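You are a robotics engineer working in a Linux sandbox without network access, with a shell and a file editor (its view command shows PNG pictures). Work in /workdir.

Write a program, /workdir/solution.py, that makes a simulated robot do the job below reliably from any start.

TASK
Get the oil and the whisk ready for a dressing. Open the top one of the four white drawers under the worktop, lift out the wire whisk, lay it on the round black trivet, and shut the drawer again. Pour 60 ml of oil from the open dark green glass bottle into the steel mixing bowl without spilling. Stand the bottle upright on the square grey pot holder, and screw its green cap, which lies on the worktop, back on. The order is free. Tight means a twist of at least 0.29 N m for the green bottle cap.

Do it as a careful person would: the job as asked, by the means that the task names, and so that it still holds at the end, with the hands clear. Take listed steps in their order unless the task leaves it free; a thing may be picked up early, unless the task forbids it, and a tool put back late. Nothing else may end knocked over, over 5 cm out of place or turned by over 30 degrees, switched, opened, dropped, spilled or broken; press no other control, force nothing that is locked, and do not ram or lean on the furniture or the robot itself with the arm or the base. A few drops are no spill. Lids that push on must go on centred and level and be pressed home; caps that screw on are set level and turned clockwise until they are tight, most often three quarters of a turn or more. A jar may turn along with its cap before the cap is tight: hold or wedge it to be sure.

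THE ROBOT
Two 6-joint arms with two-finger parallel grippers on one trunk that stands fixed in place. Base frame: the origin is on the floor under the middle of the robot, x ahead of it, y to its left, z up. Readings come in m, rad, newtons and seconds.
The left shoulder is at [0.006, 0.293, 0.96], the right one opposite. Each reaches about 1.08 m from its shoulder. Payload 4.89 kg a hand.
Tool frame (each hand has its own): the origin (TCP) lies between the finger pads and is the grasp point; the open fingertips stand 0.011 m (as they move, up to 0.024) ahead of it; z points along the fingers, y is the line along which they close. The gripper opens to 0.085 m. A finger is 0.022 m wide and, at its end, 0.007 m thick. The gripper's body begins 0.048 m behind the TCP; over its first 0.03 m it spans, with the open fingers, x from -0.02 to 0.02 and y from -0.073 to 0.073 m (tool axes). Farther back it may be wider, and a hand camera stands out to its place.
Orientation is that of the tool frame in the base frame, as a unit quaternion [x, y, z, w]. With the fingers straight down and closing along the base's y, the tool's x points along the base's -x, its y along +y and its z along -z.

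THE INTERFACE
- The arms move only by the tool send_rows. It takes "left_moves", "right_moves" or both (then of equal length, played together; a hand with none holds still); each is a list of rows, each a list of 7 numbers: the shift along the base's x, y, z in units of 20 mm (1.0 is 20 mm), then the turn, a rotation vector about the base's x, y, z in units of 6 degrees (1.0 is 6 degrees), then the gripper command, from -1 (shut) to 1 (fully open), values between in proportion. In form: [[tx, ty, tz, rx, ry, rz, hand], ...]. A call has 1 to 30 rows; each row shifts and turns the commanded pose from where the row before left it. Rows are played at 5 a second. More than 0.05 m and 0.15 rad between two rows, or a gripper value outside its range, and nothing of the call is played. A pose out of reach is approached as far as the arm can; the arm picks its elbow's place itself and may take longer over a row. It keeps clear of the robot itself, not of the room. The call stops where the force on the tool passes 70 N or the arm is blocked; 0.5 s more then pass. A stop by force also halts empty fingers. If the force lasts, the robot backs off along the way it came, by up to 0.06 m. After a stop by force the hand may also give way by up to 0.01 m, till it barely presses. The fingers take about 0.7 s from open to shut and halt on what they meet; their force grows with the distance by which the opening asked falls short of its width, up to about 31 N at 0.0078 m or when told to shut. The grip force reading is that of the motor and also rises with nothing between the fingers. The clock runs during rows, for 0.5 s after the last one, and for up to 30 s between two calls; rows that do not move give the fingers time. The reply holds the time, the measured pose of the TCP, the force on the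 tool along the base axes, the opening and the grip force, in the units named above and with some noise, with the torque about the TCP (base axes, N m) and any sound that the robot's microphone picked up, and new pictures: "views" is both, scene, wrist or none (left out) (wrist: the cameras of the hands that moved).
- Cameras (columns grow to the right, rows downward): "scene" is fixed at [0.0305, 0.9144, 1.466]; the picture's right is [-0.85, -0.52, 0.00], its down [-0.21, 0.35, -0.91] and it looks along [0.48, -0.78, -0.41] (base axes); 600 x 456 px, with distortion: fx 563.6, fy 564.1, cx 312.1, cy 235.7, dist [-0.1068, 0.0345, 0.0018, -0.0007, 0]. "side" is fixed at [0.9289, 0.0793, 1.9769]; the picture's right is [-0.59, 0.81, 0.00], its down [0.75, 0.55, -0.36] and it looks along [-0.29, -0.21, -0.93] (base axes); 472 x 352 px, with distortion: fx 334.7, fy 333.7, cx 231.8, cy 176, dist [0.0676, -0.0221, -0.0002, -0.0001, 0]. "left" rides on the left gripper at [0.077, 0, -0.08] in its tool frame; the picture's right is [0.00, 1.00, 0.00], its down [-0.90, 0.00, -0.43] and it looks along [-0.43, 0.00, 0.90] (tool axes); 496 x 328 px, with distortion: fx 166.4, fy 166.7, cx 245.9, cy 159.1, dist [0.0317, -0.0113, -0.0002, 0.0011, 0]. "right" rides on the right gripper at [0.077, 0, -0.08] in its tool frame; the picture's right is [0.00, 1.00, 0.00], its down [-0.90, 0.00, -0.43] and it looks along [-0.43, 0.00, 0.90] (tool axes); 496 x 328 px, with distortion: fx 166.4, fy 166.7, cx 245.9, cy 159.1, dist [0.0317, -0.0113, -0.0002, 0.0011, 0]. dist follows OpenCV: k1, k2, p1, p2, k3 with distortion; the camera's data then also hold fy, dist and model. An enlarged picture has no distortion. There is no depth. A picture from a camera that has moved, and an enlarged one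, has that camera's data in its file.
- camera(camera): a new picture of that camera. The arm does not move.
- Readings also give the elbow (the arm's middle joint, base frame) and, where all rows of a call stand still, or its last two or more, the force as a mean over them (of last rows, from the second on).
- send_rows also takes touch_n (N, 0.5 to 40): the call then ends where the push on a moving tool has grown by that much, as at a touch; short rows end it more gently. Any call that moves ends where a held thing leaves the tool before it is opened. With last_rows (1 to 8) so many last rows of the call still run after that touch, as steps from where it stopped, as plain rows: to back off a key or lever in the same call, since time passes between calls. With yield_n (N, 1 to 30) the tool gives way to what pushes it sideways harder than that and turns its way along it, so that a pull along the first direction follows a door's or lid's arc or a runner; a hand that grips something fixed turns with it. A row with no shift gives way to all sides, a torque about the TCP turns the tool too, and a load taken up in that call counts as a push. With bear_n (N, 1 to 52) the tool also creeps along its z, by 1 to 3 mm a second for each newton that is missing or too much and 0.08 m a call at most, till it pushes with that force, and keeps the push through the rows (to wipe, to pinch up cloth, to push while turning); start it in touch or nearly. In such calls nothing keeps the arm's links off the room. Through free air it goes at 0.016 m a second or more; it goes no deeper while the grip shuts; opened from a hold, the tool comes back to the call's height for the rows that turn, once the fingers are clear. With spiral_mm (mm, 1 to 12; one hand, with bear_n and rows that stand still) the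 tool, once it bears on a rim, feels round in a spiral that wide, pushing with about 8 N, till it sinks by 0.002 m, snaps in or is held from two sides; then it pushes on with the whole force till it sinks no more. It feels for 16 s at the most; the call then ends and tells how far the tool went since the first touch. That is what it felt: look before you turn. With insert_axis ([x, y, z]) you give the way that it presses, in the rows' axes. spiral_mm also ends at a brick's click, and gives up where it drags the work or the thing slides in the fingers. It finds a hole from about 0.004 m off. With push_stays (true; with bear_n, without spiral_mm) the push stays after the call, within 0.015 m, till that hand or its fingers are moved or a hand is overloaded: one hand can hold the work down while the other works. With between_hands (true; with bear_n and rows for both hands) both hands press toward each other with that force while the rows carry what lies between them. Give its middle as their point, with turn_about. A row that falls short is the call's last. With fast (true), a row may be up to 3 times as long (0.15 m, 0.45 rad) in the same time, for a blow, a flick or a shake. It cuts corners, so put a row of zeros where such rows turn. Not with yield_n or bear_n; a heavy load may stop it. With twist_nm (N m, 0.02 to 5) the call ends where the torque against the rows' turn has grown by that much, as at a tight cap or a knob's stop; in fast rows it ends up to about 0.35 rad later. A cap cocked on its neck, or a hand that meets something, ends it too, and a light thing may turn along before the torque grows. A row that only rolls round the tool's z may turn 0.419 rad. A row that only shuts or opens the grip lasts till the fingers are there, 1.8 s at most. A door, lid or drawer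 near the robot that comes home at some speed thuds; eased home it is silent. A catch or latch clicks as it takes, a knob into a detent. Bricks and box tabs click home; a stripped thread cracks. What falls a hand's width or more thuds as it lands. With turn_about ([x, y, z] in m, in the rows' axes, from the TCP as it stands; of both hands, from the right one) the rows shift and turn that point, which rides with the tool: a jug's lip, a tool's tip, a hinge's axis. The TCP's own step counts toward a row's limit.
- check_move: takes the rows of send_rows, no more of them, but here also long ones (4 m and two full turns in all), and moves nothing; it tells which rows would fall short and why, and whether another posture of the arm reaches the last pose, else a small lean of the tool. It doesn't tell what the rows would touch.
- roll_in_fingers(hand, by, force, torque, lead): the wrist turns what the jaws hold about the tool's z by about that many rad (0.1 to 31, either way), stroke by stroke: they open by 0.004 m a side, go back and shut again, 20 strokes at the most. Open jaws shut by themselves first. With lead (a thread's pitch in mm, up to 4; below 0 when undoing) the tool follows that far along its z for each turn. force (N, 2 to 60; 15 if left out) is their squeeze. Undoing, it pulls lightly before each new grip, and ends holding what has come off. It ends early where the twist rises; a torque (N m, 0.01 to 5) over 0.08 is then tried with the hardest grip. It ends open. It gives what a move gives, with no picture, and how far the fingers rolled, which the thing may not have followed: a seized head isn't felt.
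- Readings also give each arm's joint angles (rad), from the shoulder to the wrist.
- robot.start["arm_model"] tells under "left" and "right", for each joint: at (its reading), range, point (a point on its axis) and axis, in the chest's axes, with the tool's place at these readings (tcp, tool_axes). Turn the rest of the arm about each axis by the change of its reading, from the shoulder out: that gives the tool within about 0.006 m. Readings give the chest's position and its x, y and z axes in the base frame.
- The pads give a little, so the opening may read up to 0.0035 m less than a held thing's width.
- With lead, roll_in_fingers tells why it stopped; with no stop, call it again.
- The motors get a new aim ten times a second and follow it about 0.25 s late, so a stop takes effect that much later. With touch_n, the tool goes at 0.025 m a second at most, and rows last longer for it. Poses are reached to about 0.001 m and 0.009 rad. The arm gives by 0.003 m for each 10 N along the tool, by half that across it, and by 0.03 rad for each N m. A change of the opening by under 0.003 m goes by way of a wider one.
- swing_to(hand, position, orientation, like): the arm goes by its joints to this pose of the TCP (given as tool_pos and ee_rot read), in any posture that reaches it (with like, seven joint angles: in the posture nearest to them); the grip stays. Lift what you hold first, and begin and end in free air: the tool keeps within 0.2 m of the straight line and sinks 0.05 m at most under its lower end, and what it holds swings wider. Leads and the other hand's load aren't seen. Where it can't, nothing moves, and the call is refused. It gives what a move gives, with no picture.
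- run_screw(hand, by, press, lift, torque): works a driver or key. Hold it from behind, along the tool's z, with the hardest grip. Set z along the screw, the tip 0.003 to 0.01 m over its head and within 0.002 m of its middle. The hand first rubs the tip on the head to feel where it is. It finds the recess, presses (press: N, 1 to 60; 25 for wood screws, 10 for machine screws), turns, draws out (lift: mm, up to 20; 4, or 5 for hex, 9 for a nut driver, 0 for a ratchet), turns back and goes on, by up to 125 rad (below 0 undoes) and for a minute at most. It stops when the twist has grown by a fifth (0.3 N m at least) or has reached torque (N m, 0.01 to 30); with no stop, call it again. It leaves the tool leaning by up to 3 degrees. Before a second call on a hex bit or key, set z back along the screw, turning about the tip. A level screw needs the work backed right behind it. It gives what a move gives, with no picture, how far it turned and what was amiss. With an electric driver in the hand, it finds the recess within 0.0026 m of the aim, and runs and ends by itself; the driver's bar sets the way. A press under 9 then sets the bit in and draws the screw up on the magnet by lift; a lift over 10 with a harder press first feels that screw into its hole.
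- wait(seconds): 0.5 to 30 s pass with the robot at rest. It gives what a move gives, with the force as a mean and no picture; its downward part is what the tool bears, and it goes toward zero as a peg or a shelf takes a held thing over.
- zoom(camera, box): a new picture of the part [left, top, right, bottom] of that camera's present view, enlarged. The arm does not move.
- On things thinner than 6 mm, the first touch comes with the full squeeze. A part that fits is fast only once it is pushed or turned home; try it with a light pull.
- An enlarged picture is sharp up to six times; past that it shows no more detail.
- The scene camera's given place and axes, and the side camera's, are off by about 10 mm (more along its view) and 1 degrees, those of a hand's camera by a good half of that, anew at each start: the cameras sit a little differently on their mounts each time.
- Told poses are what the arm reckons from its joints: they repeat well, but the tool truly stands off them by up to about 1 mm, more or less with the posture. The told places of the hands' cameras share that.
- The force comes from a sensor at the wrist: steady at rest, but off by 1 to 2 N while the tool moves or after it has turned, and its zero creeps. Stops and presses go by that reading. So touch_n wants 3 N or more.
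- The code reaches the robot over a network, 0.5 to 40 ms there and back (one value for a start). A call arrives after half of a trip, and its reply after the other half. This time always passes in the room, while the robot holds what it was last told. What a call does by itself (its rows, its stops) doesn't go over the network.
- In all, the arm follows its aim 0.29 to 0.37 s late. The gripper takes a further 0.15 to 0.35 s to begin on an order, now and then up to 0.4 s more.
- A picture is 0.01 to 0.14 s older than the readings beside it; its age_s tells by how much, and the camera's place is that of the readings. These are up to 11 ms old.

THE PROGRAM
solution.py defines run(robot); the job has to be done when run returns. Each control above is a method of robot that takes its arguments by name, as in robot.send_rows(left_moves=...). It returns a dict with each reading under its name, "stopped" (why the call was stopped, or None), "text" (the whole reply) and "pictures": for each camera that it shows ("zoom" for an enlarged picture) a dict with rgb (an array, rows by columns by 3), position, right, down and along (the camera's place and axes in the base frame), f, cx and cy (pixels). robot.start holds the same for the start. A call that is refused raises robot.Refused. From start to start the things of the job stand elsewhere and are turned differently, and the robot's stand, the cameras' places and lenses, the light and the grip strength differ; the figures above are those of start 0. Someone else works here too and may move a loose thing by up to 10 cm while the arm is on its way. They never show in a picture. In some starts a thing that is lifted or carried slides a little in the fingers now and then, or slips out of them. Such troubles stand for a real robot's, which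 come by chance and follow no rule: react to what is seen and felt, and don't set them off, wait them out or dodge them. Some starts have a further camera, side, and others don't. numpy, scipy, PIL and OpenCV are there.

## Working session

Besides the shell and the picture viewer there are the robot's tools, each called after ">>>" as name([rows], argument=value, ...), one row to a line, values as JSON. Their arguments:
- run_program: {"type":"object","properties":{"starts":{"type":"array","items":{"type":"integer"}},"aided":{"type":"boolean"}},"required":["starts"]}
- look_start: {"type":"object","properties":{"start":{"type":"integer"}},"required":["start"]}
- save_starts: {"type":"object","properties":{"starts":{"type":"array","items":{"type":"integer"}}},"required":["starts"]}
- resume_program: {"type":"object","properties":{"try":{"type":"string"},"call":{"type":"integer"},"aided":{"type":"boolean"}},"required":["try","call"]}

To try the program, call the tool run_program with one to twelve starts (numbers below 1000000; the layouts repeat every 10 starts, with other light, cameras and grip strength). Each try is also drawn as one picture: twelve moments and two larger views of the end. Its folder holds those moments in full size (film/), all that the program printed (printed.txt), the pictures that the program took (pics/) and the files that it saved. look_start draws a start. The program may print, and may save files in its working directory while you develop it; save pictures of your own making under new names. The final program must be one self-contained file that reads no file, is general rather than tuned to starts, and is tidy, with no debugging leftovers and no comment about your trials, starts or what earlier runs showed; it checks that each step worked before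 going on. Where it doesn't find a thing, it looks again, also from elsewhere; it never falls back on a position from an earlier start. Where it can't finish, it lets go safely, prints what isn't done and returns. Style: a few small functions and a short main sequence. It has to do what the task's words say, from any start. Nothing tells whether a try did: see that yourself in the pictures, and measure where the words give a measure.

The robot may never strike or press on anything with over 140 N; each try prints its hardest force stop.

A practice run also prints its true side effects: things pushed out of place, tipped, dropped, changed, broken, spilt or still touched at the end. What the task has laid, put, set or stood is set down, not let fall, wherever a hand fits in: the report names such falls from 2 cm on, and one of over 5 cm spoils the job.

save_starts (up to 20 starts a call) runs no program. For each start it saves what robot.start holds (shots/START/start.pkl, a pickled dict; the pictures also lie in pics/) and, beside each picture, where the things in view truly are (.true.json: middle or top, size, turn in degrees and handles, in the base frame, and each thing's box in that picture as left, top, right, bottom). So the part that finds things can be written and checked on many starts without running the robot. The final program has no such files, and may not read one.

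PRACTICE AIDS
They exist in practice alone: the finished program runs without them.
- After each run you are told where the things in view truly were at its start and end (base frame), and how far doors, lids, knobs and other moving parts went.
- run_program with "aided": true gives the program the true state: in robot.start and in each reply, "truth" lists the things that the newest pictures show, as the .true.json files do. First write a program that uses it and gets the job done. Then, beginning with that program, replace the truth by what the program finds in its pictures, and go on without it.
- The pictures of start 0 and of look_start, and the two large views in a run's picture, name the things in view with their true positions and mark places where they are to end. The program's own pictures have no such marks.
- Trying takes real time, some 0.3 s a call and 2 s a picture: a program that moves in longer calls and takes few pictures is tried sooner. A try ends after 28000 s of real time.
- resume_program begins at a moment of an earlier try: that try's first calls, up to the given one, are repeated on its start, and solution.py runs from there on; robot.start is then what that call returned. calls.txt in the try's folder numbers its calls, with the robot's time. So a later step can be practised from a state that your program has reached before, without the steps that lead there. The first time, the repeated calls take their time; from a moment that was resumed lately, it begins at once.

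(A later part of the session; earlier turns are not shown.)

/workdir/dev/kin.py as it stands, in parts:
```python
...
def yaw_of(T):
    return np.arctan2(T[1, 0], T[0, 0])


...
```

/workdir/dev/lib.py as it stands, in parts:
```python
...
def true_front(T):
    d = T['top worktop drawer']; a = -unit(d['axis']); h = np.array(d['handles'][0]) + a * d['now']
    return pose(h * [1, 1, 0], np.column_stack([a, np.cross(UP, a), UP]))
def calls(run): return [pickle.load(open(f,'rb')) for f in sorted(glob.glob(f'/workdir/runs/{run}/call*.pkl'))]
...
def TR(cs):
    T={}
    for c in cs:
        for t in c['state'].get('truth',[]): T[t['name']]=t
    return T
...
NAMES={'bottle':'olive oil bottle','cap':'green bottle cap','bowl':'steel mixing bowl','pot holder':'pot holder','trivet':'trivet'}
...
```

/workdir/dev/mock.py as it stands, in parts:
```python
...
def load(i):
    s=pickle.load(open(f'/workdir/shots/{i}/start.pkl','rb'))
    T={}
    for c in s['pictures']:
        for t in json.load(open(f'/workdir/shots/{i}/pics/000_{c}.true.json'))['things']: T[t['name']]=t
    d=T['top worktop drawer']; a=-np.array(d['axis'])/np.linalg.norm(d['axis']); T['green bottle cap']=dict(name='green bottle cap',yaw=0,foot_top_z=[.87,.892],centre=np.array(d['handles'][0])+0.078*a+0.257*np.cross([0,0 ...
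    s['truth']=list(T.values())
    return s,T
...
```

```bash
cd /workdir/dev && cat cell.py survey.py drawer.py
```

```text
class Cell:
    """The two arms and what is known of the room."""

    def __init__(self, robot):
        self.robot, self.state = robot, dict(robot.start)
        self.arms = [Arm(self, "left"), Arm(self, "right")]
        self.front, self.places, self.drawn, self.poured = None, {}, 0.0, 0.0
        self.obstacles = {"robot": [block(np.eye(4), [-0.15, -0.57, 0.72], [0.172, 0.57, 0.812]), column([-0.1, 0, 0], 0.04, 2), column([-0.1, 0, 1.45], 0.13, 1)],
                          "unseen": [block(np.eye(4), [0.35, -2, 0], [2, 2, 1.18])]}

    def call(self, control, **arguments):
        reply = getattr(self.robot, control)(**arguments)
        self.state.update(reply)
        return reply

    @property
    def free(self):
        return [arm for arm in self.arms if not arm.held]

    def holder(self, name):
        return next((arm for arm in self.arms if arm.held == name), None)

    def furnish(self, F):
        """The furniture, and room for whatever stands on the back of the worktop."""
        self.front = F
        self.obstacles.update(
            worktop=[block(F, [0.012, -0.27, 0.83], [0.8, 1.2, WORKTOP - 0.012]), block(F, [0.012, -0.27, 0.83], [0.03, 1.2, WORKTOP])],
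            cupboards=[block(F, [0.03, -0.27, 0], [0.8, 1.2, 0.69]), block(F, [0.03, 0.25, 0], [0.8, 1.2, 0.86])],
            room=[block(F, [0.1, -0.9, 0], [0.8, -0.28, 0.9]), block(F, [0.25, -0.9, 0], [0.8, -0.3, 1]), block(F, [0.8, -2, 0], [1, 2, 3]), block(F, [-2, 1.17, 0], [1, 1.4, 3])],
            clutter=[block(F, [0.3, -0.27, 0.87], [0.8, 1.2, 0.9]), block(F, [0.3, -0.2, 0.87], [0.8, 0.04, 0.945]), block(F, [0.56, -0.27, 0.87], [0.8, 0.08, 1.06])])

    def draw(self, out):
        """Note how far out the drawer is."""
        self.drawn = out
        self.obstacles["drawer"] = [block(self.front, [0.03 - out, -0.25, 0.69], [0.06 - out, 0.25, 0.83])] + [block(self.front, [0.03 - out, u - 0.01, 0.69], [0.1, u + 0.01, 0.815]) for u in (-0.22, 0.22)]
        self.obstacles["handle"] = [block(self.front, [-0.007 - out, -0.1, 0.75], [0.03 - out, 0.1, 0.77])]

    def put(self, thing, place):
        self.places[thing], self.obstacles[thing.name] = place, thing.columns(place)

    def around(self, place, reach, step):
        return grid(place[:3, 3], (self.front[:3, 0], -reach, reach), (self.front[:3, 1], -reach, reach), step)

    def spot(self, thing, near):
        """How well a thing shows near a place to the free hands, from where they are, and its pose."""
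        region = self.around(near, 0.11, 0.11)[..., None, :] + thing.corners
        views = [arm.look(region) for arm in self.free if arm.sees(placed(near, thing.corners))]
        if not views:
            return 0.0, near
        quality, place = thing.find(views, self.front, self.around(near, 0.11, 0.005))
        raised = thing in (BOTTLE, CAP) and HOLDER in self.places and norm((place - self.places[HOLDER])[:2, 3]) < 0.075
        level = standing(*place[:2, 3], z=WORKTOP + raised * HOLDER_HEIGHT)
        return (quality, place) if np.isclose(place[2, 3], level[2, 3]) else thing.find(views, self.front, self.around(level, 0.04, 0.005))

    def glance(self, thing):
        """A thing's pose, near where it was or else anywhere on the worktop; or None."""
        found = [self.spot(thing, self.places[thing]) if thing in self.places else (0.0, None)]
        if found[0][0] < 0.2:
            views = [arm.look(worktop_grid(self.front)) for arm in self.free]
            found += [self.spot(thing, guess) for guess in thing.guesses(views, self.front)] if views else []
        quality, place = max(found, key=lambda f: f[0])
        return place if quality >= 0.2 else None

    def locate(self, thing):
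        """Find a thing from where the hands are, else from other places."""
        last, place = self.places.get(thing), self.glance(thing)
        targets = [T for T in (last, *(self.front @ standing(0.2, u) for u in (0.2, 0.55, -0.05))) if T is not None]
        for target, arm in product(targets, sorted(self.free, key=lambda arm: -arm.pose[2, 3])):
            if place is None and (goals := arm.viewpoints(placed(target, thing.corners), (0.5, 0.6, 0.7), (50, 40, 62))):
                arm.go(*goals)
                place = self.glance(thing)
                arm.park()
        if place is None:
            raise Trouble(f"the {thing.name} isn't to be seen")
        if last is not None:
            place = place @ standing(0, 0, np.pi / 2 * np.round((yaw_of(last) - yaw_of(place)) / (np.pi / 2)), 0)
        self.put(thing, place)
        return place

    def confirm(self, thing, arm, within=0.015):
        """Look again just before the arm acts on a thing; its plan holds only if little has changed."""
        last, there = self.places[thing], arm.pose
        shift, spin = difference(last, self.locate(thing))
        if norm(shift[:2]) > within or norm(spin) > 0.2 or norm(difference(there, arm.pose)[0]) > 0.01:
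            raise Trouble(f"the {thing.name} isn't where it was")
        return self.places[thing]


def ranked(options):
    """The options whose score, the first of their items, is above zero, the best first."""
    return sorted((option for option in options if option[0] > 0), key=lambda option: -option[0])


def best(options, what):
    """The rest of the option with the highest score, if that is above zero."""
    score, *rest = max(options, key=lambda option: option[0], default=[0])
    log("plan", what, round(score, 4), [getattr(r, "hand", r) for r in rest if np.ndim(r) == 0])
    if score <= 0:
        raise Trouble(f"no arm can {what}")
    return rest


def merit(ease, enough, cost=0.0):
    """A plan's score: none without room to spare, and less for a cost."""
    return (min(ease, enough) - 0.003) * np.exp(-cost)


def calibrate(arm):
    """Find the camera's mount with the fingers against the wall."""
    for azimuth, pitch in ((0.3, 0.87), (-0.2, 0.75), (0.7, 0.65)):
        arm.go(mirrored(arm.hand, tool_pose([0.42, -0.3, 1.38], azimuth, pitch)))
        arm.cell.call("wait", seconds=0.5)
        whole = arm.picture()
        height, width = whole.rgb.shape[:2]
        mount, share = find_mount(whole, [arm.picture([left, height / 2, left + width / 2, height]) for left in (0, width / 2)])
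        log("mount", share, difference(MOUNT, mount))
        if share > 0.85:
            arm.mount = mount
            return
    raise Trouble(f"the {arm.hand} camera doesn't show its fingers clearly")


def find_counter(cell):
    for azimuth in (None, 0.8, -0.3):
        for arm in cell.arms if azimuth else ():
            arm.go(mirrored(arm.hand, tool_pose([0.36, -0.42, 1.38], azimuth, 0.95)))
        rough, length, arm = max(((*find_front(arm.picture()), arm) for arm in cell.arms), key=lambda f: f[1])
        view = arm.look(np.vstack(front_shape(rough)))
        if length > 0.4:
            values, _ = search([view], [-view.light], front_shape, rough, [0.01, 0.012, 0.03])
            values, share = fit([view], front_shape, values, [0.01, 0.01, 0.03])
            log("front", rough, length, values, share)
            if share > 0.75:
                return standing(*values, z=0)
    raise Trouble("the drawers aren't to be seen")


def survey(cell):
    for arm in cell.arms:
        calibrate(arm)
    cell.furnish(find_counter(cell))
    cell.draw(0.0)
    for arm in cell.arms:
        arm.park()
    for thing in (HOLDER, BOTTLE, BOWL, TRIVET, CAP):
        cell.locate(thing)
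    del cell.obstacles["unseen"]


DRAWER_FLOOR = 0.729
WHISK_BALLS = np.array([[*whisk_axis(x), np.interp(x, *WHISK_PROFILE.T)] for x in np.linspace(-0.135, 0.12, 10)])


def handle_pose(F, out, pitch, skew, side):
    G = tool_pose(placed(F, [-out, 0, HANDLE]), yaw_of(F), pitch)
    return backed(G @ pose([0, 0, 0], turn([1, 0, 0], skew) @ turn(UP, side * np.pi / 2)), 0.006)


def drawer_grips(F, start, end):
    """Costs, poses at both ends and openings: on the handle or, well out, on the top edge of the drawer's front."""
    pitches, skews = np.radians([20, 30, 40, 50]), np.radians(range(-45, 46, 15))
    for first, last, skew, side in product(pitches, pitches, skews, (-1, 1)):
        if (last - first) * (end - start) >= 0 and min(first, last) < 0.8:
            yield 0.3 * (abs(skew) + abs(last - first)), handle_pose(F, start, first, skew, side), handle_pose(F, end, last, skew, side), 0.036
    for u, side in product((0, -0.1, 0.1, -0.16, 0.16), (-1, 1)) if min(start, end) > 0.15 else ():
        yield 2 + abs(u), *(F @ tool_pose([0.043 - out, u, 0.823], side * np.pi / 2, np.pi / 2) for out in (start, end)), 0.06


def drawer_plans(cell, start, end):
    for arm, (cost, A, B, opening) in product(cell.free, drawer_grips(cell.front, start, end)):
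        ease = arm.ease(line(backed(A, 0.04), A, B, backed(B, 0.04), step=0.08), ignore=["drawer", "handle"], opening=opening)
        yield merit(ease, 0.015, cost), arm, A, B, opening


def slide_drawer(cell, end):
    """Take the top drawer to so far out; the last of the way home goes by feel."""
    start, inwards = cell.drawn, cell.front[:3, 0]
    arm, A, B, arm.opening = best(drawer_plans(cell, start, end), "move the drawer")
    arm.go(backed(A, 0.04))
    try:
        arm.seize("drawer", [backed(A, 0.04), A], (0.006, arm.opening - 0.018), [B if end else moved(B, -0.012 * inwards)])
        home = not end and arm.move(moved(B, 0.012 * inwards), speed=0.01, touch_n=18)
    finally:
        pulled = (backed(A, -0.006) - backed(arm.pose, -0.006))[:3, 3] @ inwards
        cell.draw(start if "drawer" in cell.obstacles else max(0.0, start + pulled))
        arm.let_go()
    arm.park()
    if abs(cell.drawn - end) > 0.008 or not (end or home):
        raise Trouble("the drawer didn't follow")


def drawer_stops(cell):
    """How far out a hand can take the handle, and how far the trunk lets the drawer come."""
    front = lambda out: placed(cell.front, [[0.03 - out, u, 0.78] for u in (-0.25, 0.25)] + [[-0.01 - out, u, 0.78] for u in (-0.1, 0.1)])
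    outs = [out for out in np.arange(0.46, 0.15, -0.01) if distance_to(cell.obstacles["robot"][0], front(out)).min() > 0.012]
    for out in outs[::2]:
        if any(plan[0] > 0.004 for plan in drawer_plans(cell, 0, out)):
            return out, outs[0]
    raise Trouble("the drawer has no room to open")


def open_drawer(cell):
    for out in drawer_stops(cell):
        if out > cell.drawn + 0.03:
            slide_drawer(cell, out)


def shut_drawer(cell):
    if not ranked(drawer_plans(cell, cell.drawn, 0)):
        slide_drawer(cell, drawer_stops(cell)[0] - 0.02)
    slide_drawer(cell, 0.0)


def pinch(point, floor, azimuth, pitch, lean=0.0):
    """A pose in which the fingertips shut on a point and stay just clear of the floor under it."""
    G = turned(tool_pose(point, azimuth, pitch), point, heading(azimuth), lean)
    lowest = placed(G, list(product((-0.009, 0.009), (-0.026, 0.026), [0.023])))[:, 2].min()
    return backed(G, (floor + 0.003 - lowest) / -G[2, 2])


def carried(grip, balls):
    """Balls of a thing's frame in that of the tool, whose pose in the thing's frame is the grip."""
    return np.column_stack([placed(inv(grip), balls[:, :3]), balls[:, 3]])


def see_whisk(cell, floor, contrast):
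    """Look for the whisk on a floor from one place after another."""
    points = floor[::20, ::20].reshape(-1, 3)
    for distance, azimuths in ((0.5, range(-40, 41, 10)), (0.42, range(-90, -19, 10)), (0.42, range(20, 91, 10))):
        for arm in sorted(cell.free, key=lambda arm: norm(arm.pose[:3, 3] - points.mean(0))):
            if goals := arm.viewpoints(points, distance - np.array([0, 0.05, 0.1]), (65, 75, 55), np.degrees(yaw_of(cell.front)) + azimuths):
                arm.go(*goals)
                W = find_whisk(arm.look(floor), floor, contrast)
                arm.park()
                if W is not None:
                    return W
    return None


def way_up(cell, W):
    """The whisk's poses from where it lies to above the worktop, turned and drawn out from under it as far as needed."""
    if W[2, 3] > WORKTOP - 0.01:
        return [moved(W, 0.06 * UP)]
    for swing in np.radians([0, 20, -20, 40, -40, 60, -60]):
        V = W @ standing(0, 0, swing, 0.015)
        centres, radii = placed(inv(cell.front) @ V, WHISK_BALLS[:, :3])[:, :2], WHISK_BALLS[:, 3:]
        least, most = ([0.08 - cell.drawn, -0.195] - centres + radii).max(0), ([-0.015, 0.195] - centres - radii).min(0)
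        if least[0] < most[0]:
            break
    V = moved(V, cell.front[:3, :2] @ np.clip(0, least, most))
    return [moved(W, 0.008 * UP), V, moved(V, (WORKTOP + 0.05 - V[2, 3]) * UP)]


def whisk_grips(cell, W):
    """By the handle where it can be reached, else by the wires."""
    stations, lift = ((-0.045, 0), (-0.07, 0.2), (-0.032, 0.3), (-0.1, 0.6), (0.02, 1.5), (0.05, 1.7), (0.095, 2)), way_up(cell, W)
    for (x, cost), azimuth, pitch, lean in product(stations, (0, np.pi), np.radians(range(60, 136, 15)), (0, -0.2, 0.2, -0.4, 0.4)):
        grip = pinch(whisk_axis(x), 0, azimuth, pitch, lean)
        opening = min(OPEN, 2 * np.interp(x, *WHISK_PROFILE.T) + 0.024)
        for arm in cell.free:
            ease = arm.ease([backed(W @ grip, 0.14), backed(W @ grip, 0.05), W @ grip, *lift @ grip], ignore=["whisk", "trivet"], opening=opening)
            yield merit(ease, 0.02, cost + 2 * abs(lean) + 0.5 * abs(pitch - 1.5)), arm, grip, opening


def whisk_beds(cell, arm, grip):
    """Ways to lay the whisk on the trivet, its heavy handle a little inward, its ends off the pot holder and the worktop's edge."""
    for yaw in np.radians(range(0, 360, 10)):
        W = standing(*cell.places[TRIVET][:2, 3], yaw, WORKTOP + TRIVET_HEIGHT) @ pose([0.015, 0, 0])
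        ease = arm.ease([moved(W @ grip, 0.04 * UP), W @ grip, backed(W @ grip, 0.05)], ignore=["whisk", "trivet", "pot holder"], load=carried(grip, WHISK_BALLS), opening=0.045)
        centres, radii = placed(W, WHISK_BALLS[:, :3]), WHISK_BALLS[:, 3]
        crowding = np.max([0.14 - norm(centres - cell.places[HOLDER][:3, 3], axis=1) + radii, 0.03 - placed(inv(cell.front), centres)[:, 0] + radii], initial=0)
        yield merit(ease, 0.015, 20 * crowding + 0.05 * norm(difference(arm.pose, W @ grip)[1])), W


def take_whisk(cell):
    """From the drawer or, if it has slipped on the way, from the worktop."""
    drawer = grid([-cell.drawn, 0, DRAWER_FLOOR], ([1, 0, 0], 0.07, min(0.51, cell.drawn + 0.07)), ([0, 1, 0], -0.2, 0.2), 0.002)
    worktop = grid(WORKTOP * UP, ([1, 0, 0], 0.02, 0.34), ([0, 1, 0], -0.25, 0.3), 0.002)
    for floor, contrast in ((placed(cell.front, drawer), -0.15), (placed(cell.front, worktop), 0.45)):
        if (W := see_whisk(cell, floor, contrast)) is not None:
            break
    else:
        raise Trouble("the whisk isn't to be seen")
    grips = ranked(whisk_grips(cell, W))
    arm, grip, opening = best(islice((option for option in grips if ranked(whisk_beds(cell, *option[1:3]))), 1), "take the whisk")
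    arm.go(backed(W @ grip, 0.14))
    now = find_whisk(arm.look(floor), floor, contrast)
    if now is None or norm((now - W)[:3, 3]) > 0.02 or now[:3, 0] @ W[:3, 0] < 0.99:
        raise Trouble("the whisk isn't where it was")
    arm.opening, arm.hold = opening, grip
    arm.move(backed(now @ grip, 0.05))
    arm.seize("whisk", [backed(now @ grip, 0.05), now @ grip], (0.005, opening - 0.008), way_up(cell, now) @ grip, carried(grip, WHISK_BALLS))
    return arm


def whisk_on_trivet(cell, arm):
    """Whether the whisk's bright handle shows on the trivet."""
    points = moved(cell.places[TRIVET], (TRIVET_HEIGHT + 0.01) * UP)
    points = cell.around(points, 0.064, 0.002)
    view = arm.look(points)
    light = np.nan_to_num(view.sample(points, blur(view.light, 1)))
    area = np.sum(cv2.morphologyEx(light, cv2.MORPH_OPEN, disc(7)) > np.percentile(light, 65) + 0.25) * 0.002 ** 2
    log("handle area", area)
    return area > 3e-4


def move_whisk(cell):
    for thing in (HOLDER, TRIVET):
        cell.locate(thing)
    arm = cell.holder("whisk") or take_whisk(cell)
    W, = best(whisk_beds(cell, arm, arm.hold), "lay the whisk on the trivet")
    arm.go(moved(W @ arm.hold, 0.04 * UP), upright=True)
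    cell.confirm(TRIVET, arm, 0.025)
    arm.set_down(W @ arm.hold)
    arm.let_go()
    cell.obstacles["whisk"] = [block(W, [-0.145, -0.03, 0], [0.145, 0.03, 0.025]), block(W, [0.03, -0.03, 0], [0.145, 0.03, 0.055])]
    arm.park()
    if not any([whisk_on_trivet(cell, arm) for arm in cell.arms]):
        raise Trouble("the whisk doesn't show on the trivet")
```

```bash
cd /workdir/dev && cat oil.py cap.py main0.py dbg.py
```

```text
BOTTLE_BALLS = np.array([[0, 0, z, r] for z, r in [(0.036, 0.042), (0.075, 0.042), (0.115, 0.042), (0.155, 0.042), (0.19, 0.042), (0.245, 0.018), (0.278, 0.018)]])
BODY_GRIPS = [tool_pose(0.125 * UP - 0.009 * heading(azimuth), azimuth, 0.5) for azimuth in np.radians(range(0, 360, 90))]
NECK_GRIPS = [tool_pose(0.255 * UP - 0.008 * heading(azimuth), azimuth, pitch) for azimuth in np.radians(range(0, 360, 10)) for pitch in (0.1, 0.5, 0.9)]
WANTED = 60.0
POOL_RADIUS, POOL_FLOOR, POOL_FLARE = 0.046, 0.0023, 1.3
DEPTHS = np.arange(-0.005, 0.02, 0.0001)


def level_back(G, distance):
    return moved(G, -distance * unit(G[:3, 2] * [1, 1, 0]))


def bottle_ease(arm, G):
    """A hand that is rolled too far can't come round with the bottle upright."""
    if not ik(arm.hand, G)[0, 5] < 1.5:
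        return -1.0
    return arm.ease([level_back(G, 0.075), G, moved(G, 0.05 * UP)], ignore=["bottle", "pot holder"], load=NO_LOAD, opening=OPEN)


def reach_bottle(cell, arm, grip):
    """Come up to the bottle in stages, looking at it each time; give the rest of the way in."""
    for distance in (0.15, 0.075):
        stage = level_back(cell.places[BOTTLE] @ grip, distance)
        if distance < 0.1 or arm.ease([stage]) > 0.01:
            arm.go(stage)
            G = cell.confirm(BOTTLE, arm) @ grip
    return [level_back(G, 0.075), G]


def take_bottle(cell, arms, grips):
    B = cell.locate(BOTTLE)
    arm, grip = best(((merit(bottle_ease(arm, B @ grip), 0.04), arm, grip) for arm in arms for grip in grips), "take the bottle")
    way_in, arm.hold = reach_bottle(cell, arm, grip), grip
    arm.seize("bottle", way_in, (0.064, 0.073) if grip[2, 3] < 0.2 else (0.023, 0.033), [moved(way_in[-1], 0.05 * UP)], carried(grip, BOTTLE_BALLS))
    return arm


def put_bottle(cell, arm, suits):
    """Stand the held bottle on the pot holder, near its middle, turned as suits the next step."""
    middle, spots = cell.locate(HOLDER)[:3, 3], [np.zeros(3), *ring(0.014, 0, count=8), *ring(0.026, 0, count=8)]
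    stands = ((standing(*(middle + spot)[:2], yaw, WORKTOP + HOLDER_HEIGHT), norm(spot)) for spot in spots for yaw in np.radians(range(0, 360, 10)))
    options = ((score * suits(B), B) for score, B in ranked((merit(bottle_ease(arm, B @ arm.hold), 0.03, 40 * off), B) for B, off in stands))
    B, = best(islice((option for option in options if option[0] > 0), 12), "stand the bottle on the pot holder")
    arm.go(moved(B @ arm.hold, 0.05 * UP), upright=True)
    cell.confirm(HOLDER, arm)
    arm.set_down(B @ arm.hold)
    arm.let_go()
    cell.put(BOTTLE, B)
    arm.park()


def tilted(bowl, towards, twist, tilt):
    """The tool's pose as the bottle tips sideways about its shoulder, till its mouth is over the middle of the bowl."""
    pivot = bowl[:3, 3] - 0.125 * heading(towards) + (0.168 + 0.15 * max(0, 1 - (tilt / 75) ** 2)) * UP
    R = turn(heading(towards + np.pi / 2), np.radians(tilt)) @ turn(UP, towards + twist)
    return pose(pivot - 0.182 * R[:, 2], R) @ BODY_GRIPS[0]


def pour_plans(cell, arm):
    for towards, twist, side in product(np.radians(range(0, 360, 10)), np.radians(range(30, 106, 15)), (-1, 1)):
        tipped = partial(tilted, cell.places[BOWL], towards, side * twist)
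        ease = arm.ease([tipped(tilt) for tilt in range(0, 106, 15)], ignore=["bottle"], load=carried(BODY_GRIPS[0], BOTTLE_BALLS), opening=0.07)
        yield merit(ease, 0.012, 1 - np.sin(twist)), tipped


def fetch_bottle(cell):
    """The bottle's body in a hand that can pour; if none reaches it, the bottle is first stood where one does."""
    cell.locate(BOWL)
    pourers = [arm for arm in cell.arms if ranked(pour_plans(cell, arm))]
    if not pourers:
        raise Trouble("no arm can pour into the bowl")
    suits = lambda B: max(merit(bottle_ease(arm, B @ grip), 0.03) for arm in pourers for grip in BODY_GRIPS)
    arm = cell.holder("bottle")
    if arm in pourers and arm.hold[2, 3] < 0.2:
        return arm
    if arm or suits(cell.locate(BOTTLE)) <= 0.002:
        direct = any(bottle_ease(arm, cell.places[BOTTLE] @ grip) > 0.005 for arm in cell.arms for grip in BODY_GRIPS)
        put_bottle(cell, arm or take_bottle(cell, cell.arms, BODY_GRIPS if direct else NECK_GRIPS), suits)
    return take_bottle(cell, pourers, BODY_GRIPS)


def ready_to_pour(cell, arm):
    """Bring the bottle over the bowl, and the other camera to where it sees the bowl's floor past it."""
    floor = placed(cell.locate(BOWL), ring(0.06, 0.008))
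    for _, tipped in ranked(pour_plans(cell, arm))[:40:3]:
        postures = ik(arm.hand, [tipped(tilt) for tilt in (0, 35, 65, 92)])
        if goals := arm.other.viewpoints(floor, (0.5, 0.6, 0.7, 0.8, 0.9), (56, 50, 45, 41, 38), other=postures):
            arm.go(tipped(0), upright=True)
            arm.other.go(*goals)
            cell.confirm(BOWL, arm, 0.02)
            return tipped
    raise Trouble("the bowl can't be both reached and watched")


class Gauge:
    """Reads the oil in the bowl from how far it has climbed the far wall, against a picture of the empty bowl."""

    def __init__(self, arm, bowl):
        self.arm, self.region = arm, placed(bowl, ring(0.08, 0.01))
        x, y = (bowl - arm.lens().frame)[:2, 3]
        outwards = np.array([heading(np.arctan2(y, x) + a) for a in np.radians(range(-75, 76))])
        self.wall = bowl[:3, 3] + np.multiply.outer(POOL_RADIUS + POOL_FLARE * DEPTHS, outwards) + (POOL_FLOOR + DEPTHS)[:, None, None] * UP
        self.empty = self.colours()
        crease = np.abs(ndimage.gaussian_filter(self.empty.mean(2), (5, 3), order=(1, 0))).mean(1)
        self.depths = DEPTHS - DEPTHS[np.argmax(crease * (np.abs(DEPTHS) < 0.003))]
        log("zero", self.depths[50], crease.max())

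    def colours(self):
        return np.log(np.nan_to_num(self.arm.look(self.region, blanked=False).sample(self.wall)) + 8)

    def read(self):
        """Millilitres, or None if the bowl no longer looks as it did."""
        change = self.colours() - self.empty
        dry = change[-30:].mean(0)
        wet = norm(np.median(change - dry, 1), axis=1) > 0.16
        depth = max(0.0, self.depths[wet].max(initial=0))
        radius = POOL_RADIUS + POOL_FLARE * depth
        volume = 1e6 * np.pi / 3 * depth * (POOL_RADIUS ** 2 + POOL_RADIUS * radius + radius ** 2) + 2.0 * wet.any()
        log("oil", self.arm.cell.state["time_s"], round(depth * 1000, 1), round(volume, 1), np.median(np.abs(dry - np.median(dry, 0))).round(3))
        return volume


def trickle(cell, arm, tipped, gauge, tilt, wanted):
    """Tip the bottle by small steps, keeping the flow thin, till the bowl is about to hold what is wanted."""
    flow = 0.0
    while cell.poured + 1.5 * flow < wanted and tilt < 104:
        step, before = 1.0 if cell.poured == 0 else np.clip(0.15 * (4 - flow), -1, 0.5), (cell.poured, cell.state["time_s"])
        arm.play([arm.row(*difference(tipped(tilt), tipped(tilt + step)))])
        tilt, cell.poured = tilt + step, gauge.read()
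        flow = (cell.poured - before[0]) / (cell.state["time_s"] - before[1])
        log("tilt", round(tilt, 2), round(flow, 1))
    arm.play([arm.row(*difference(tipped(tilt - 6 * k), tipped(tilt - 6 * k - 6))) for k in range(2)])
    for k in range(8):
        cell.poured = gauge.read()
        cell.call("wait", seconds=0.5)
    return tilt - 12


def pour_oil(cell):
    arm = fetch_bottle(cell)
    tipped = ready_to_pour(cell, arm)
    try:
        arm.move(*map(tipped, range(8, 73, 8)))
        gauge = Gauge(arm.other, cell.confirm(BOWL, arm))
        tilt = trickle(cell, arm, tipped, gauge, 72, WANTED)
    finally:
        arm.move(*map(tipped, range(64, -1, -8)))
    arm.other.park()


def stand_bottle(cell):
    off = lambda: norm((cell.places[HOLDER] - cell.locate(BOTTLE))[:2, 3])
    if cell.holder("bottle") or off() > 0.04:
        cell.locate(CAP)
        picks = cap_picks(cell)
        put_bottle(cell, cell.holder("bottle") or take_bottle(cell, cell.arms, BODY_GRIPS), lambda B: max(plan[0] for plan in cap_plans(cell, B, picks)))
        if off() > 0.04:
            raise Trouble("the bottle doesn't stand on the pot holder")


CAP_BALLS = np.array([[0, 0, 0.011, 0.018]])
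AZIMUTHS = np.radians(range(0, 360, 10))
CAP_GRIPS = {pitch: np.array([pinch(0.012 * UP, 0, azimuth, np.radians(pitch)) for azimuth in AZIMUTHS]) for pitch in (90, 80, 70, 62)}
TIGHT = 0.5


def cap_picks(cell):
    """For each arm and pitch of the hand, the best grip on the cap with its score."""
    picks, C = [], cell.places[CAP]
    for arm, (pitch, grips) in product(cell.arms, CAP_GRIPS.items()):
        eases = [arm.eases(moved(C, z * UP) @ grips, ignore=["cap", "pot holder", "bottle"], other=arm.other.resting, load=NO_LOAD, opening=0.055) for z in (0, 0.06)]
        eases = np.minimum(*eases)
        picks.append((merit(eases.max(), 0.008), arm, pitch))
    return ranked(picks)


def cap_plans(cell, B, picks):
    """Ways for one hand to turn the cap, from an azimuth by a sweep, while the other steadies the bottle with a grip."""
    yield 0.0,
    for (_, arm, pitch), grip in product(picks, BODY_GRIPS):
        helper = arm.other
        steady = helper.ease([level_back(B @ grip, 0.075), B @ grip], ignore=["bottle", "pot holder", "cap"], other=arm.resting, load=NO_LOAD, opening=OPEN)
        if steady > 0.003:
            over = [pose(B[:3, 3] + (BOTTLE_HEIGHT + z) * UP) @ CAP_GRIPS[pitch] for z in (-0.022, 0.035)]
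            eases = np.min([arm.eases(poses, ignore=["bottle"], other=ik(helper.hand, [level_back(B @ grip, 0.075), B @ grip]), load=NO_LOAD, opening=0.05) for poses in over], 0)
            for k, count in product(range(36), (4, 6, 9, 12)):
                yield merit(min(steady, eases[k - np.arange(count + 1)].min()), 0.025, -np.log(count) - pitch / 200), arm, pitch, grip, AZIMUTHS[k], AZIMUTHS[count]


def take_cap(cell, arm, pitch):
    C = cell.locate(CAP)
    ease = lambda G: arm.ease([moved(G, 0.06 * UP), G], ignore=["cap", "pot holder", "worktop"], opening=0.055)
    beside = lambda G: min(distance_to(cell.obstacles["pot holder"][0], placed(G, [[0, y, 0.02] for y in (-0.032, 0.032)])))
    arm.hold, = best(((merit(ease(C @ grip), 0.03, 100 * max(0, 0.005 - beside(C @ grip))), grip) for grip in CAP_GRIPS[pitch]), "take the cap")
    arm.go(moved(C @ arm.hold, 0.06 * UP))
    G, arm.opening = cell.confirm(CAP, arm) @ arm.hold, 0.055
    arm.seize("cap", [moved(G, 0.035 * UP), G], (0.029, 0.036), [moved(G, 0.05 * UP)], carried(arm.hold, CAP_BALLS))


def see_cap(arm):
    """Put right where the cap sits in the fingers."""
    C = arm.pose @ inv(arm.hold)
    view = arm.look(placed(C, 1.4 * CAP.corners), blanked=False)
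    shape = lambda x: [placed(moved(C, x), CAP.corners)]
    shift, share = max((fit([view], shape, start, [0.002, 0.002, 0.0005]) for start in (np.zeros(3), *ring(0.0015, 0, count=6), *ring(0.003, 0, count=10))), key=lambda f: f[1])
    log("capfit", shift, share, C[:3, 3] + shift, truth(arm.cell).get('green bottle cap'))
    arm.hold = inv(moved(C, shift)) @ arm.pose


def see_mouth(arm, mouth, overs):
    """The middle of the bottle's mouth, from pictures taken in these poses above it."""
    views = []
    for T in overs:
        arm.move(T, speed=0.2)
        arm.cell.call("wait", seconds=0.5)
        views.append(arm.look(mouth + solid((0.025, -0.04), (0.025, 0.005)), blanked=False))
    shape = lambda x: [mouth + x + solid((0.0143, -0.04), (0.0143, 0))]
    shift, share = max((fit(views, shape, start, [0.002, 0.002, 0.0005]) for start in (np.zeros(3), *ring(0.0015, 0, count=6), *ring(0.003, 0, count=10))), key=lambda f: f[1])
    log("mouthfit", shift, share, mouth + shift, truth(arm.cell).get('olive oil bottle'))
    return mouth + shift


def twist(arm, mouth, angle, speed, **options):
    return arm.follow([turned(arm.pose, mouth, UP, a) for a in np.linspace(0, angle, 20)], speed, **options)


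def cap_bottle(cell):
    B = cell.locate(BOTTLE)
    cell.locate(CAP)
    arm, pitch, grip, azimuth, sweep = best(cap_plans(cell, B, cap_picks(cell)), "screw the cap on")
    take_cap(cell, arm, pitch)
    mouth = B[:3, 3] + BOTTLE_HEIGHT * UP
    over = lambda z, a=azimuth: pose(mouth + z * UP, turn(UP, a - np.arctan2(-arm.hold[0, 1], arm.hold[1, 1]))) @ arm.hold
    arm.go(over(0.03, azimuth - sweep))
    arm.other.seize("bottle", reach_bottle(cell, arm.other, grip), (0.064, 0.073))
    see_cap(arm)
    mouth = see_mouth(arm, cell.places[BOTTLE][:3, 3] + BOTTLE_HEIGHT * UP, [over(0.03, azimuth - share * sweep) for share in (1, 0.5, 0)])
    arm.move(over(0.005), speed=0.04)
    arm.move(over(-0.022), speed=0.008, touch_n=4)
    sunk = lambda: (over(0) - arm.pose)[2, 3]
    log("sunk", sunk())
    if sunk() < 0.01:
        arm.play([arm.row()] * 5, bear_n=8, spiral_mm=4, insert_axis=[0, 0, -1])
        log("sunk", sunk())
    box = mouth + solid((0.03, -0.03), (0.03, 0.06))
    arm.held = None
    for k in range(int(8 / sweep) + 1):
        for part in range(4):
            felt = twist(arm, mouth, -sweep / 4, 0.1, twist_nm=TIGHT)
            if felt: break
        cell.call("wait", seconds=0.5)
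        arm.look(box); T = truth(cell); log(T.get('green bottle cap'), T.get('olive oil bottle'))
        arm.grip(0.05)
        if felt: break
        twist(arm, mouth, sweep, 0.24)
        arm.grip(0)
    twist(arm, mouth, 0.2, 0.2)
    arm.grip(0)
    twist(arm, mouth, -0.3, 0.03, twist_nm=TIGHT)
    cell.call("wait", seconds=0.5)
    arm.look(box); T = truth(cell); log(T.get('green bottle cap'), T.get('olive oil bottle'))
    for hand in (arm, arm.other):
        hand.let_go()
    cell.put(BOTTLE, B)
    for hand in (arm, arm.other):
        hand.park()


def run(robot):
    cell = Cell(robot)
    for step in (survey, open_drawer, move_whisk, shut_drawer, pour_oil, stand_bottle, cap_bottle):
        log("=====", step.__name__)
        for attempt in range(2):
            try:
                step(cell)
                break
            except Trouble as e:
                log("TROUBLE", e); print(step.__name__, e)
                for arm in cell.arms:
                    if not arm.held: arm.let_go(); arm.park()


import pickle, json, time
_logf=open('log.txt','w')
def log(*a,**k): print(*a,file=_logf,flush=True)
np.set_printoptions(precision=4,suppress=True,linewidth=170)
_call = Cell.call
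LOG = []
def _logged(self, control, **a):
    t = time.time()
    r = _call(self, control, **a)
    LOG.append(1)
    if r.get('pictures'):
        pickle.dump({'pictures': r['pictures'], 'args': a, 'state': {k: v for k, v in self.state.items() if k != 'pictures'}}, open(f'call{len(LOG):03d}.pkl', 'wb'))
    if control in ('zoom', 'camera'):
        log(f'#{len(LOG)}', control, a.get('camera'), np.round(a.get('box', [])))
        return r
    h = self.last = a.get('hand') or ('left' if 'left_moves' in a else 'right' if 'right_moves' in a else getattr(self,'last','left'))
    extra = [l for l in r['text'].split('\n') if not l.startswith(('time_s', 'left_', 'right_', 'chest', 'left joints', 'right joints'))]
    log(f'#{len(LOG)}', r.get('time_s'), control[:4], h[0], len(a.get(h + '_moves', [])), *[r.get(f'{h}_{k}') for k in ('tool_pos', 'force', 'wrist_torque', 'width')], r['stopped'] or '', *extra, flush=True)
    return r
Cell.call = _logged
TRUTH = {}
def truth(cell):
    for t in cell.state.get('truth', []): TRUTH[t['name']] = t
    return TRUTH
def true_front(T):
    d = T['top worktop drawer']; a = -unit(d['axis']); h = np.array(d['handles'][0]) + a * d['now']
    return pose(h * [1, 1, 0], np.column_stack([a, np.cross(UP, a), UP]))
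MOCK=False
```

```bash
cd /workdir/dev && cat mock2.py mocks plans lib.py lg; cat stubs.py | head -50
```

```text
"""kinematic run of solution.py with perception stubbed"""
import sys,os,time,numpy as np
from mock import *
os.makedirs(f'/workdir/tmp/m{sys.argv[1]}',exist_ok=True); os.chdir(f'/workdir/tmp/m{sys.argv[1]}')
S={}; exec(compile(open('/workdir/solution.py').read(),'/workdir/solution.py','exec'),S)
NAMES={'bottle':'olive oil bottle','cap':'green bottle cap','bowl':'steel mixing bowl','pot holder':'pot holder','trivet':'trivet'}
i=int(sys.argv[1]); S['MOCK']=True
class M(Mock):
    def send_rows(self,**a):
        r=Mock.send_rows(self,**a); r['stopped']='as was asked' if a.get('touch_n',10)!=10 or 'twist_nm' in a else None
        for h in ('left','right'):
            if h+'_moves' in a:
                g=(a[h+'_moves'][-1][6]+1)/2*.085
                if g>0: self.s[h+'_width']=g
                r[h+'_width']=self.s[h+'_width']
        return r
R=M(S,i%10)
import lib
T=lib.TR(lib.calls(f'005_start{10+i%10}')); out=T['top worktop drawer']['now']; F=lib.true_front(R.T); F5=lib.true_front(T)
W0=F@S['pose']([out,0,0])@np.linalg.inv(F5)@lib.true_pose(T['whisk'])
rng=np.random.default_rng(i)
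def locate(cell,thing):
    P=cell.places.get(thing)
    if P is None:
        P=lib.true_pose(R.T[NAMES[thing.name]])
        if i>=10 and thing.name==list(NAMES)[(i//10-1)%5]:
            rad={'bottle':.045,'cap':.017,'bowl':.11,'pot holder':.09,'trivet':.09}
            for _ in range(1000):
                Q=S['moved'](P,S['heading'](rng.uniform(0,7))*rng.uniform(.05,.1)); a,u=(np.linalg.inv(F)@Q)[:2,3]
                if a>.0135+rad[thing.name] and u>-.26+rad[thing.name] and all(np.linalg.norm(Q[:2,3]-R.T[NAMES[n]]['centre'][:2])>rad[n]+rad[thing.name] for n in rad if n!=thing.name): P=Q; print('moved',thing.name,round(a,2),round(u,2)); break
    cell.put(thing,P); return P
S['Cell'].locate=locate
S['Arm'].look=lambda *a,**k:None
S['whisk_on_trivet']=lambda *a:True
S['see_cap']=lambda a:None
def see_mouth(arm,m,overs):
    for T_ in overs: arm.move(T_)
    return m
S['see_mouth']=see_mouth
class Gauge:
    def __init__(s,*a): s.v=-70
    def read(s): s.v+=4; return min(max(s.v,0),60)
S['Gauge']=Gauge
S['find_whisk']=lambda *a:None
def calibrate(arm): arm.go(S['mirrored'](arm.hand, S['tool_pose']([0.42, -0.3, 1.38], .3,.87)))
S['calibrate']=calibrate; S['find_counter']=lambda c:F
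seize=S['Arm'].seize
def sz(self,name,way_in,widths,*a):
    g=self.grip
    def grip(o): R.s[self.hand+'_width']=np.mean(widths); return g(o)
    self.grip=grip
    try: seize(self,name,way_in,widths,*a)
    finally: del self.grip
S['Arm'].seize=sz
init=S['Cell'].__init__
def ini(self,r): init(self,r); S['CELL']=self
S['Cell'].__init__=ini
S['find_whisk']=lambda v,floor,c: S['moved'](W0,-S['CELL'].drawn*F[:3,0])
exec(open('/workdir/dev/stubs.py').read()) if os.path.exists('/workdir/dev/stubs.py') else None
t=time.time(); S['run'](R); print(i,'sim',round(R.s['time_s']),'cpu',round(time.time()-t))
#!/bin/bash
cd /workdir/dev; export OMP_NUM_THREADS=1; seq $1 $2 | xargs -P2 -I{} sh -c 'python3 mock2.py {} 2>&1 | grep -v "^ *[~^]*$" | uniq | tail -8 | cut -c1-200 | tr "\n" "|" | sed "s/$/\n/"'
#!/bin/bash
for i in $@; do echo -n "$i: "; grep "^plan" ../tmp/m$i/log.txt | sed 's/plan //; s/np.float64//g; s/\(\.[0-9][0-9][0-9]\)[0-9]*/\1/g; s/the //g; s/[][(),\x27]//g; s/ on pot holder//; s/ on trivet//' | tr '\n' '|'; echo; done
import os,pickle,glob,sys,json
from PIL import Image
for _f in open('/workdir/dev/parts.txt').read().split():
    exec(compile(open(f'/workdir/dev/{_f}.py').read(),_f+'.py','exec'))
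from mock import load
log=lambda *a:None
np.set_printoptions(precision=4,suppress=True,linewidth=170)
def true_front(T):
    d = T['top worktop drawer']; a = -unit(d['axis']); h = np.array(d['handles'][0]) + a * d['now']
    return pose(h * [1, 1, 0], np.column_stack([a, np.cross(UP, a), UP]))
def calls(run): return [pickle.load(open(f,'rb')) for f in sorted(glob.glob(f'/workdir/runs/{run}/call*.pkl'))]
def call(run,n): return pickle.load(open(glob.glob(f'/workdir/runs/{run}/call{n:03d}.pkl')[0],'rb'))
def pic(c): return list(c['pictures'].values())[0]
def save(ims,cols=None,name='a',gamma=1,scale=1):
    ims=[np.nan_to_num(np.atleast_3d(i))*np.ones(3) for i in ims]; cols=cols or len(ims)
    h=max(i.shape[0] for i in ims); w=max(i.shape[1] for i in ims)
    M=np.zeros((h*((len(ims)+cols-1)//cols),w*cols,3))
    for k,i in enumerate(ims): M[k//cols*h:k//cols*h+i.shape[0],k%cols*w:k%cols*w+i.shape[1]]=i
    M=(np.clip(M/255,0,1)**gamma*255).astype('uint8')
    if scale!=1: M=cv2.resize(M,None,fx=scale,fy=scale,interpolation=cv2.INTER_AREA if scale<1 else cv2.INTER_CUBIC)
    Image.fromarray(M).save(f'/workdir/tmp/{name}.png')
def ruled(im,n):
    im=np.nan_to_num(im).copy(); im[::n,::3]=[255,255,0]; im[::3,::n]=[255,255,0]; return im
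def tool_of(c,hand):
    s=c['state']; T=fk(hand,np.delete(np.array(s[hand+'_joint angles']),2))[0][0]; T[:3,3]=s[hand+'_tool_pos']; return T
def draw(view,parts,scale=2,im=None,col=(255,255,0)):
    if im is None: im=cv2.resize(view.rgb,None,fx=scale,fy=scale,interpolation=cv2.INTER_CUBIC)
    w,n=outline(view,parts)
    for p in view.pixels(w@np.vstack(parts)):
        x,y=np.round((p+0.5)*scale-0.5).astype(int)
        if 0<=x<im.shape[1] and 0<=y<im.shape[0]: im[y,x]=col
    return im
R9=[f'009_start{r}' for r in [0,1,2,3,4,5,6,7,8,9,18,22]]
R5=[f'005_start{r}' for r in range(10,20)]
MOUNTS=pickle.load(open('/workdir/tmp/mounts.pkl','rb')) if os.path.exists('/workdir/tmp/mounts.pkl') else {}
def V(run,c): return View(pic(c),MOUNTS[run,c['args']['camera']])
def TR(cs):
    T={}
    for c in cs:
        for t in c['state'].get('truth',[]): T[t['name']]=t
    return T
def crop(v,p,rad,n=330,parts=None):
    p=np.array(p); q=v.pixels(p); s=rad*v.focal[0]/((p-v.eye)@v.frame[:3,2]); k=n/2/s
    im=cv2.warpAffine(v.rgb,np.array([[-k,0,n/2+k*q[0]],[0,-k,n/2+k*q[1]]]),(n,n),flags=cv2.INTER_CUBIC)
    if parts is not None:
        w,_=outline(v,parts)
        for x,y in np.round(n/2-k*(v.pixels(w@np.vstack(parts))-q)).astype(int):
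            if 0<=x<n and 0<=y<n: im[y,x]=(255,255,0)
    return im
def into(v,T):
    v.frame=np.linalg.inv(T)@v.frame; return v
def true_pose(t): return standing(*t['centre'][:2],np.radians(t['yaw']),t['foot_top_z'][0])
NAMES={'bottle':'olive oil bottle','cap':'green bottle cap','bowl':'steel mixing bowl','pot holder':'pot holder','trivet':'trivet'}
import re
def mounts(run):
    if (run,'left') not in MOUNTS:
        L=[l for l in open(f'/workdir/runs/{run}/log.txt') if l.startswith('mount')][:2]
        for h,l in zip(('left','right'),L):
            x=np.array([float(v) for v in re.findall(r'-?\d+\.\d*',l)[1:]]); MOUNTS[run,h]=pose(MOUNT[:3,3]+x[:3],turn(x[3:],1)@MOUNT[:3,:3])
    return MOUNTS
def blanked(run,c):
    mounts(run); v=V(run,c)
    class R: start=c['state']
    cell=Cell(R); arm=cell.arms[c['args']['camera']=='right']
    v.raw=v.rgb.copy()
    v.blank(*arm.screens(),2); return v
def finds(run):
    last=[]
    for l in open(f'/workdir/runs/{run}/log.txt'):
        if m:=re.match(r'#(\d+) (zoom|camera)',l): last.append(int(m[1]))
        elif m:=re.match(r'(bottle|trivet|cap|pot holder|bowl) (\d) ',l): yield m[1],last[-int(m[2]):],l
R10=[f'010_start{r}' for r in [20,21,32,23,24,25,26,27,28,29]]
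THINGS={t.name:t for t in (BOTTLE,CAP,BOWL,HOLDER,TRIVET)}
#!/bin/bash
# lg run from to
grep -v "zoom\|camera" /workdir/runs/$1/log.txt | sed "s/'size': [^]]*], //g; s/'name': //g; s/'//g; s/, / /g" | awk -v a=${2:-0} -v b=${3:-9999} '/^#/{n=substr($1,2)+0} n>=a&&n<=b' | cut -c1-${4:-220}
if len(sys.argv)>2: exec(open('/workdir/dev/'+sys.argv[2]).read())
```

```bash
cd /workdir/dev && cat mock.py | head -60; python3 - <<'E'
from lib import *
from mock import *
for i in range(10):
    T=TR(calls(f'005_start{10+i}')[:6]); 
    s=load(i)
    T=s[1] if isinstance(s,tuple) else T
    F=true_front(T)
    print(i,np.round(F[:2,3],2),round(np.degrees(yaw_of(F))),{n:(np.round(T[NAMES[n]]['centre'][:2],2).tolist()) for n in NAMES})
E
```

```text
import pickle, json, sys, runpy, os
import numpy as np
from scipy.spatial.transform import Rotation
def load(i):
    s=pickle.load(open(f'/workdir/shots/{i}/start.pkl','rb'))
    T={}
    for c in s['pictures']:
        for t in json.load(open(f'/workdir/shots/{i}/pics/000_{c}.true.json'))['things']: T[t['name']]=t
    d=T['top worktop drawer']; a=-np.array(d['axis'])/np.linalg.norm(d['axis']); T['green bottle cap']=dict(name='green bottle cap',yaw=0,foot_top_z=[.87,.892],centre=np.array(d['handles'][0])+0.078*a+0.257*np.cross([0,0,1],a)+[0,0,.119])
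    s['truth']=list(T.values())
    return s,T
class Mock:
    class Refused(Exception): pass
    def __init__(self,S,i):
        self.S=S; self.start,self.T=load(i); self.s={k:v for k,v in self.start.items() if k!='pictures'}; self.s['text']=''
        self.P={h:S['pose'](self.s[h+'_tool_pos'],Rotation.from_quat(self.s[h+'_ee_rot']).as_matrix()) for h in ('left','right')}
    def send_rows(self,**a):
        for h in ('left','right'):
            for r in a.get(h+'_moves',[]):
                r=np.array(r); assert np.linalg.norm(r[:3])<=2.5 and np.linalg.norm(r[3:6])*6<=np.degrees(0.42), r
                P=self.P[h]=self.S['pose'](self.P[h][:3,3]+r[:3]*.02,Rotation.from_rotvec(np.radians(r[3:6]*6)).as_matrix()@self.P[h][:3,:3])
                self.s['time_s']=round(self.s['time_s']+0.2,1)
            if h+'_moves' in a:
                q=self.S['ik'](h,P)[0]; self.s[h+'_joint angles']=np.insert(q,2,0); self.s[h+'_tool_pos']=P[:3,3].round(4); self.s[h+'_ee_rot']=Rotation.from_matrix(P[:3,:3]).as_quat()
        self.s['time_s']+=0.5
        return dict(self.s)
    def camera(self,**a): return dict(stopped=None,text='',pictures={})
    zoom=camera
    def wait(self,**a): return dict(self.s)
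if __name__=='__main__':
    os.chdir('/workdir/tmp'); S=runpy.run_path('/workdir/solution.py'); S['run'](Mock(S,int(sys.argv[1])))
0 [ 0.65 -0.16] -45 {'bottle': [0.93, 0.04], 'cap': [0.89, -0.03], 'bowl': [1.06, -0.31], 'pot holder': [0.81, -0.15], 'trivet': [0.66, -0.38]}
1 [0.79 0.02] 45 {'bottle': [0.68, 0.44], 'cap': [0.66, 0.25], 'bowl': [0.9, 0.39], 'pot holder': [0.78, 0.15], 'trivet': [0.96, 0.02]}
2 [ 0.67 -0.25] 0 {'bottle': [0.88, 0.21], 'cap': [0.75, 0.01], 'bowl': [1.02, -0.05], 'pot holder': [0.8, -0.13], 'trivet': [0.8, -0.34]}
3 [ 0.76 -0.02] 45 {'bottle': [0.48, 0.33], 'cap': [0.63, 0.22], 'bowl': [0.97, 0.4], 'pot holder': [0.73, 0.12], 'trivet': [0.93, -0.04]}
4 [0.72 0.09] 45 {'bottle': [0.5, 0.56], 'cap': [0.59, 0.32], 'bowl': [0.87, 0.52], 'pot holder': [0.73, 0.26], 'trivet': [0.87, 0.08]}
5 [0.72 0.02] 45 {'bottle': [0.49, 0.37], 'cap': [0.59, 0.25], 'bowl': [0.88, 0.41], 'pot holder': [0.74, 0.13], 'trivet': [0.93, -0.02]}
6 [ 0.76 -0.02] 45 {'bottle': [0.49, 0.42], 'cap': [0.63, 0.22], 'bowl': [0.97, 0.44], 'pot holder': [0.79, 0.09], 'trivet': [0.97, -0.06]}
7 [0.79 0.09] 45 {'bottle': [0.72, 0.4], 'cap': [0.66, 0.32], 'bowl': [0.9, 0.47], 'pot holder': [0.84, 0.19], 'trivet': [0.99, 0.03]}
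8 [ 0.58 -0.08] -45 {'bottle': [0.96, 0.04], 'cap': [0.82, 0.04], 'bowl': [0.97, -0.24], 'pot holder': [0.76, -0.09], 'trivet': [0.58, -0.23]}
9 [0.65 0.23] 45 {'bottle': [0.48, 0.7], 'cap': [0.52, 0.47], 'bowl': [0.87, 0.7], 'pot holder': [0.64, 0.41], 'trivet': [0.85, 0.17]}
```

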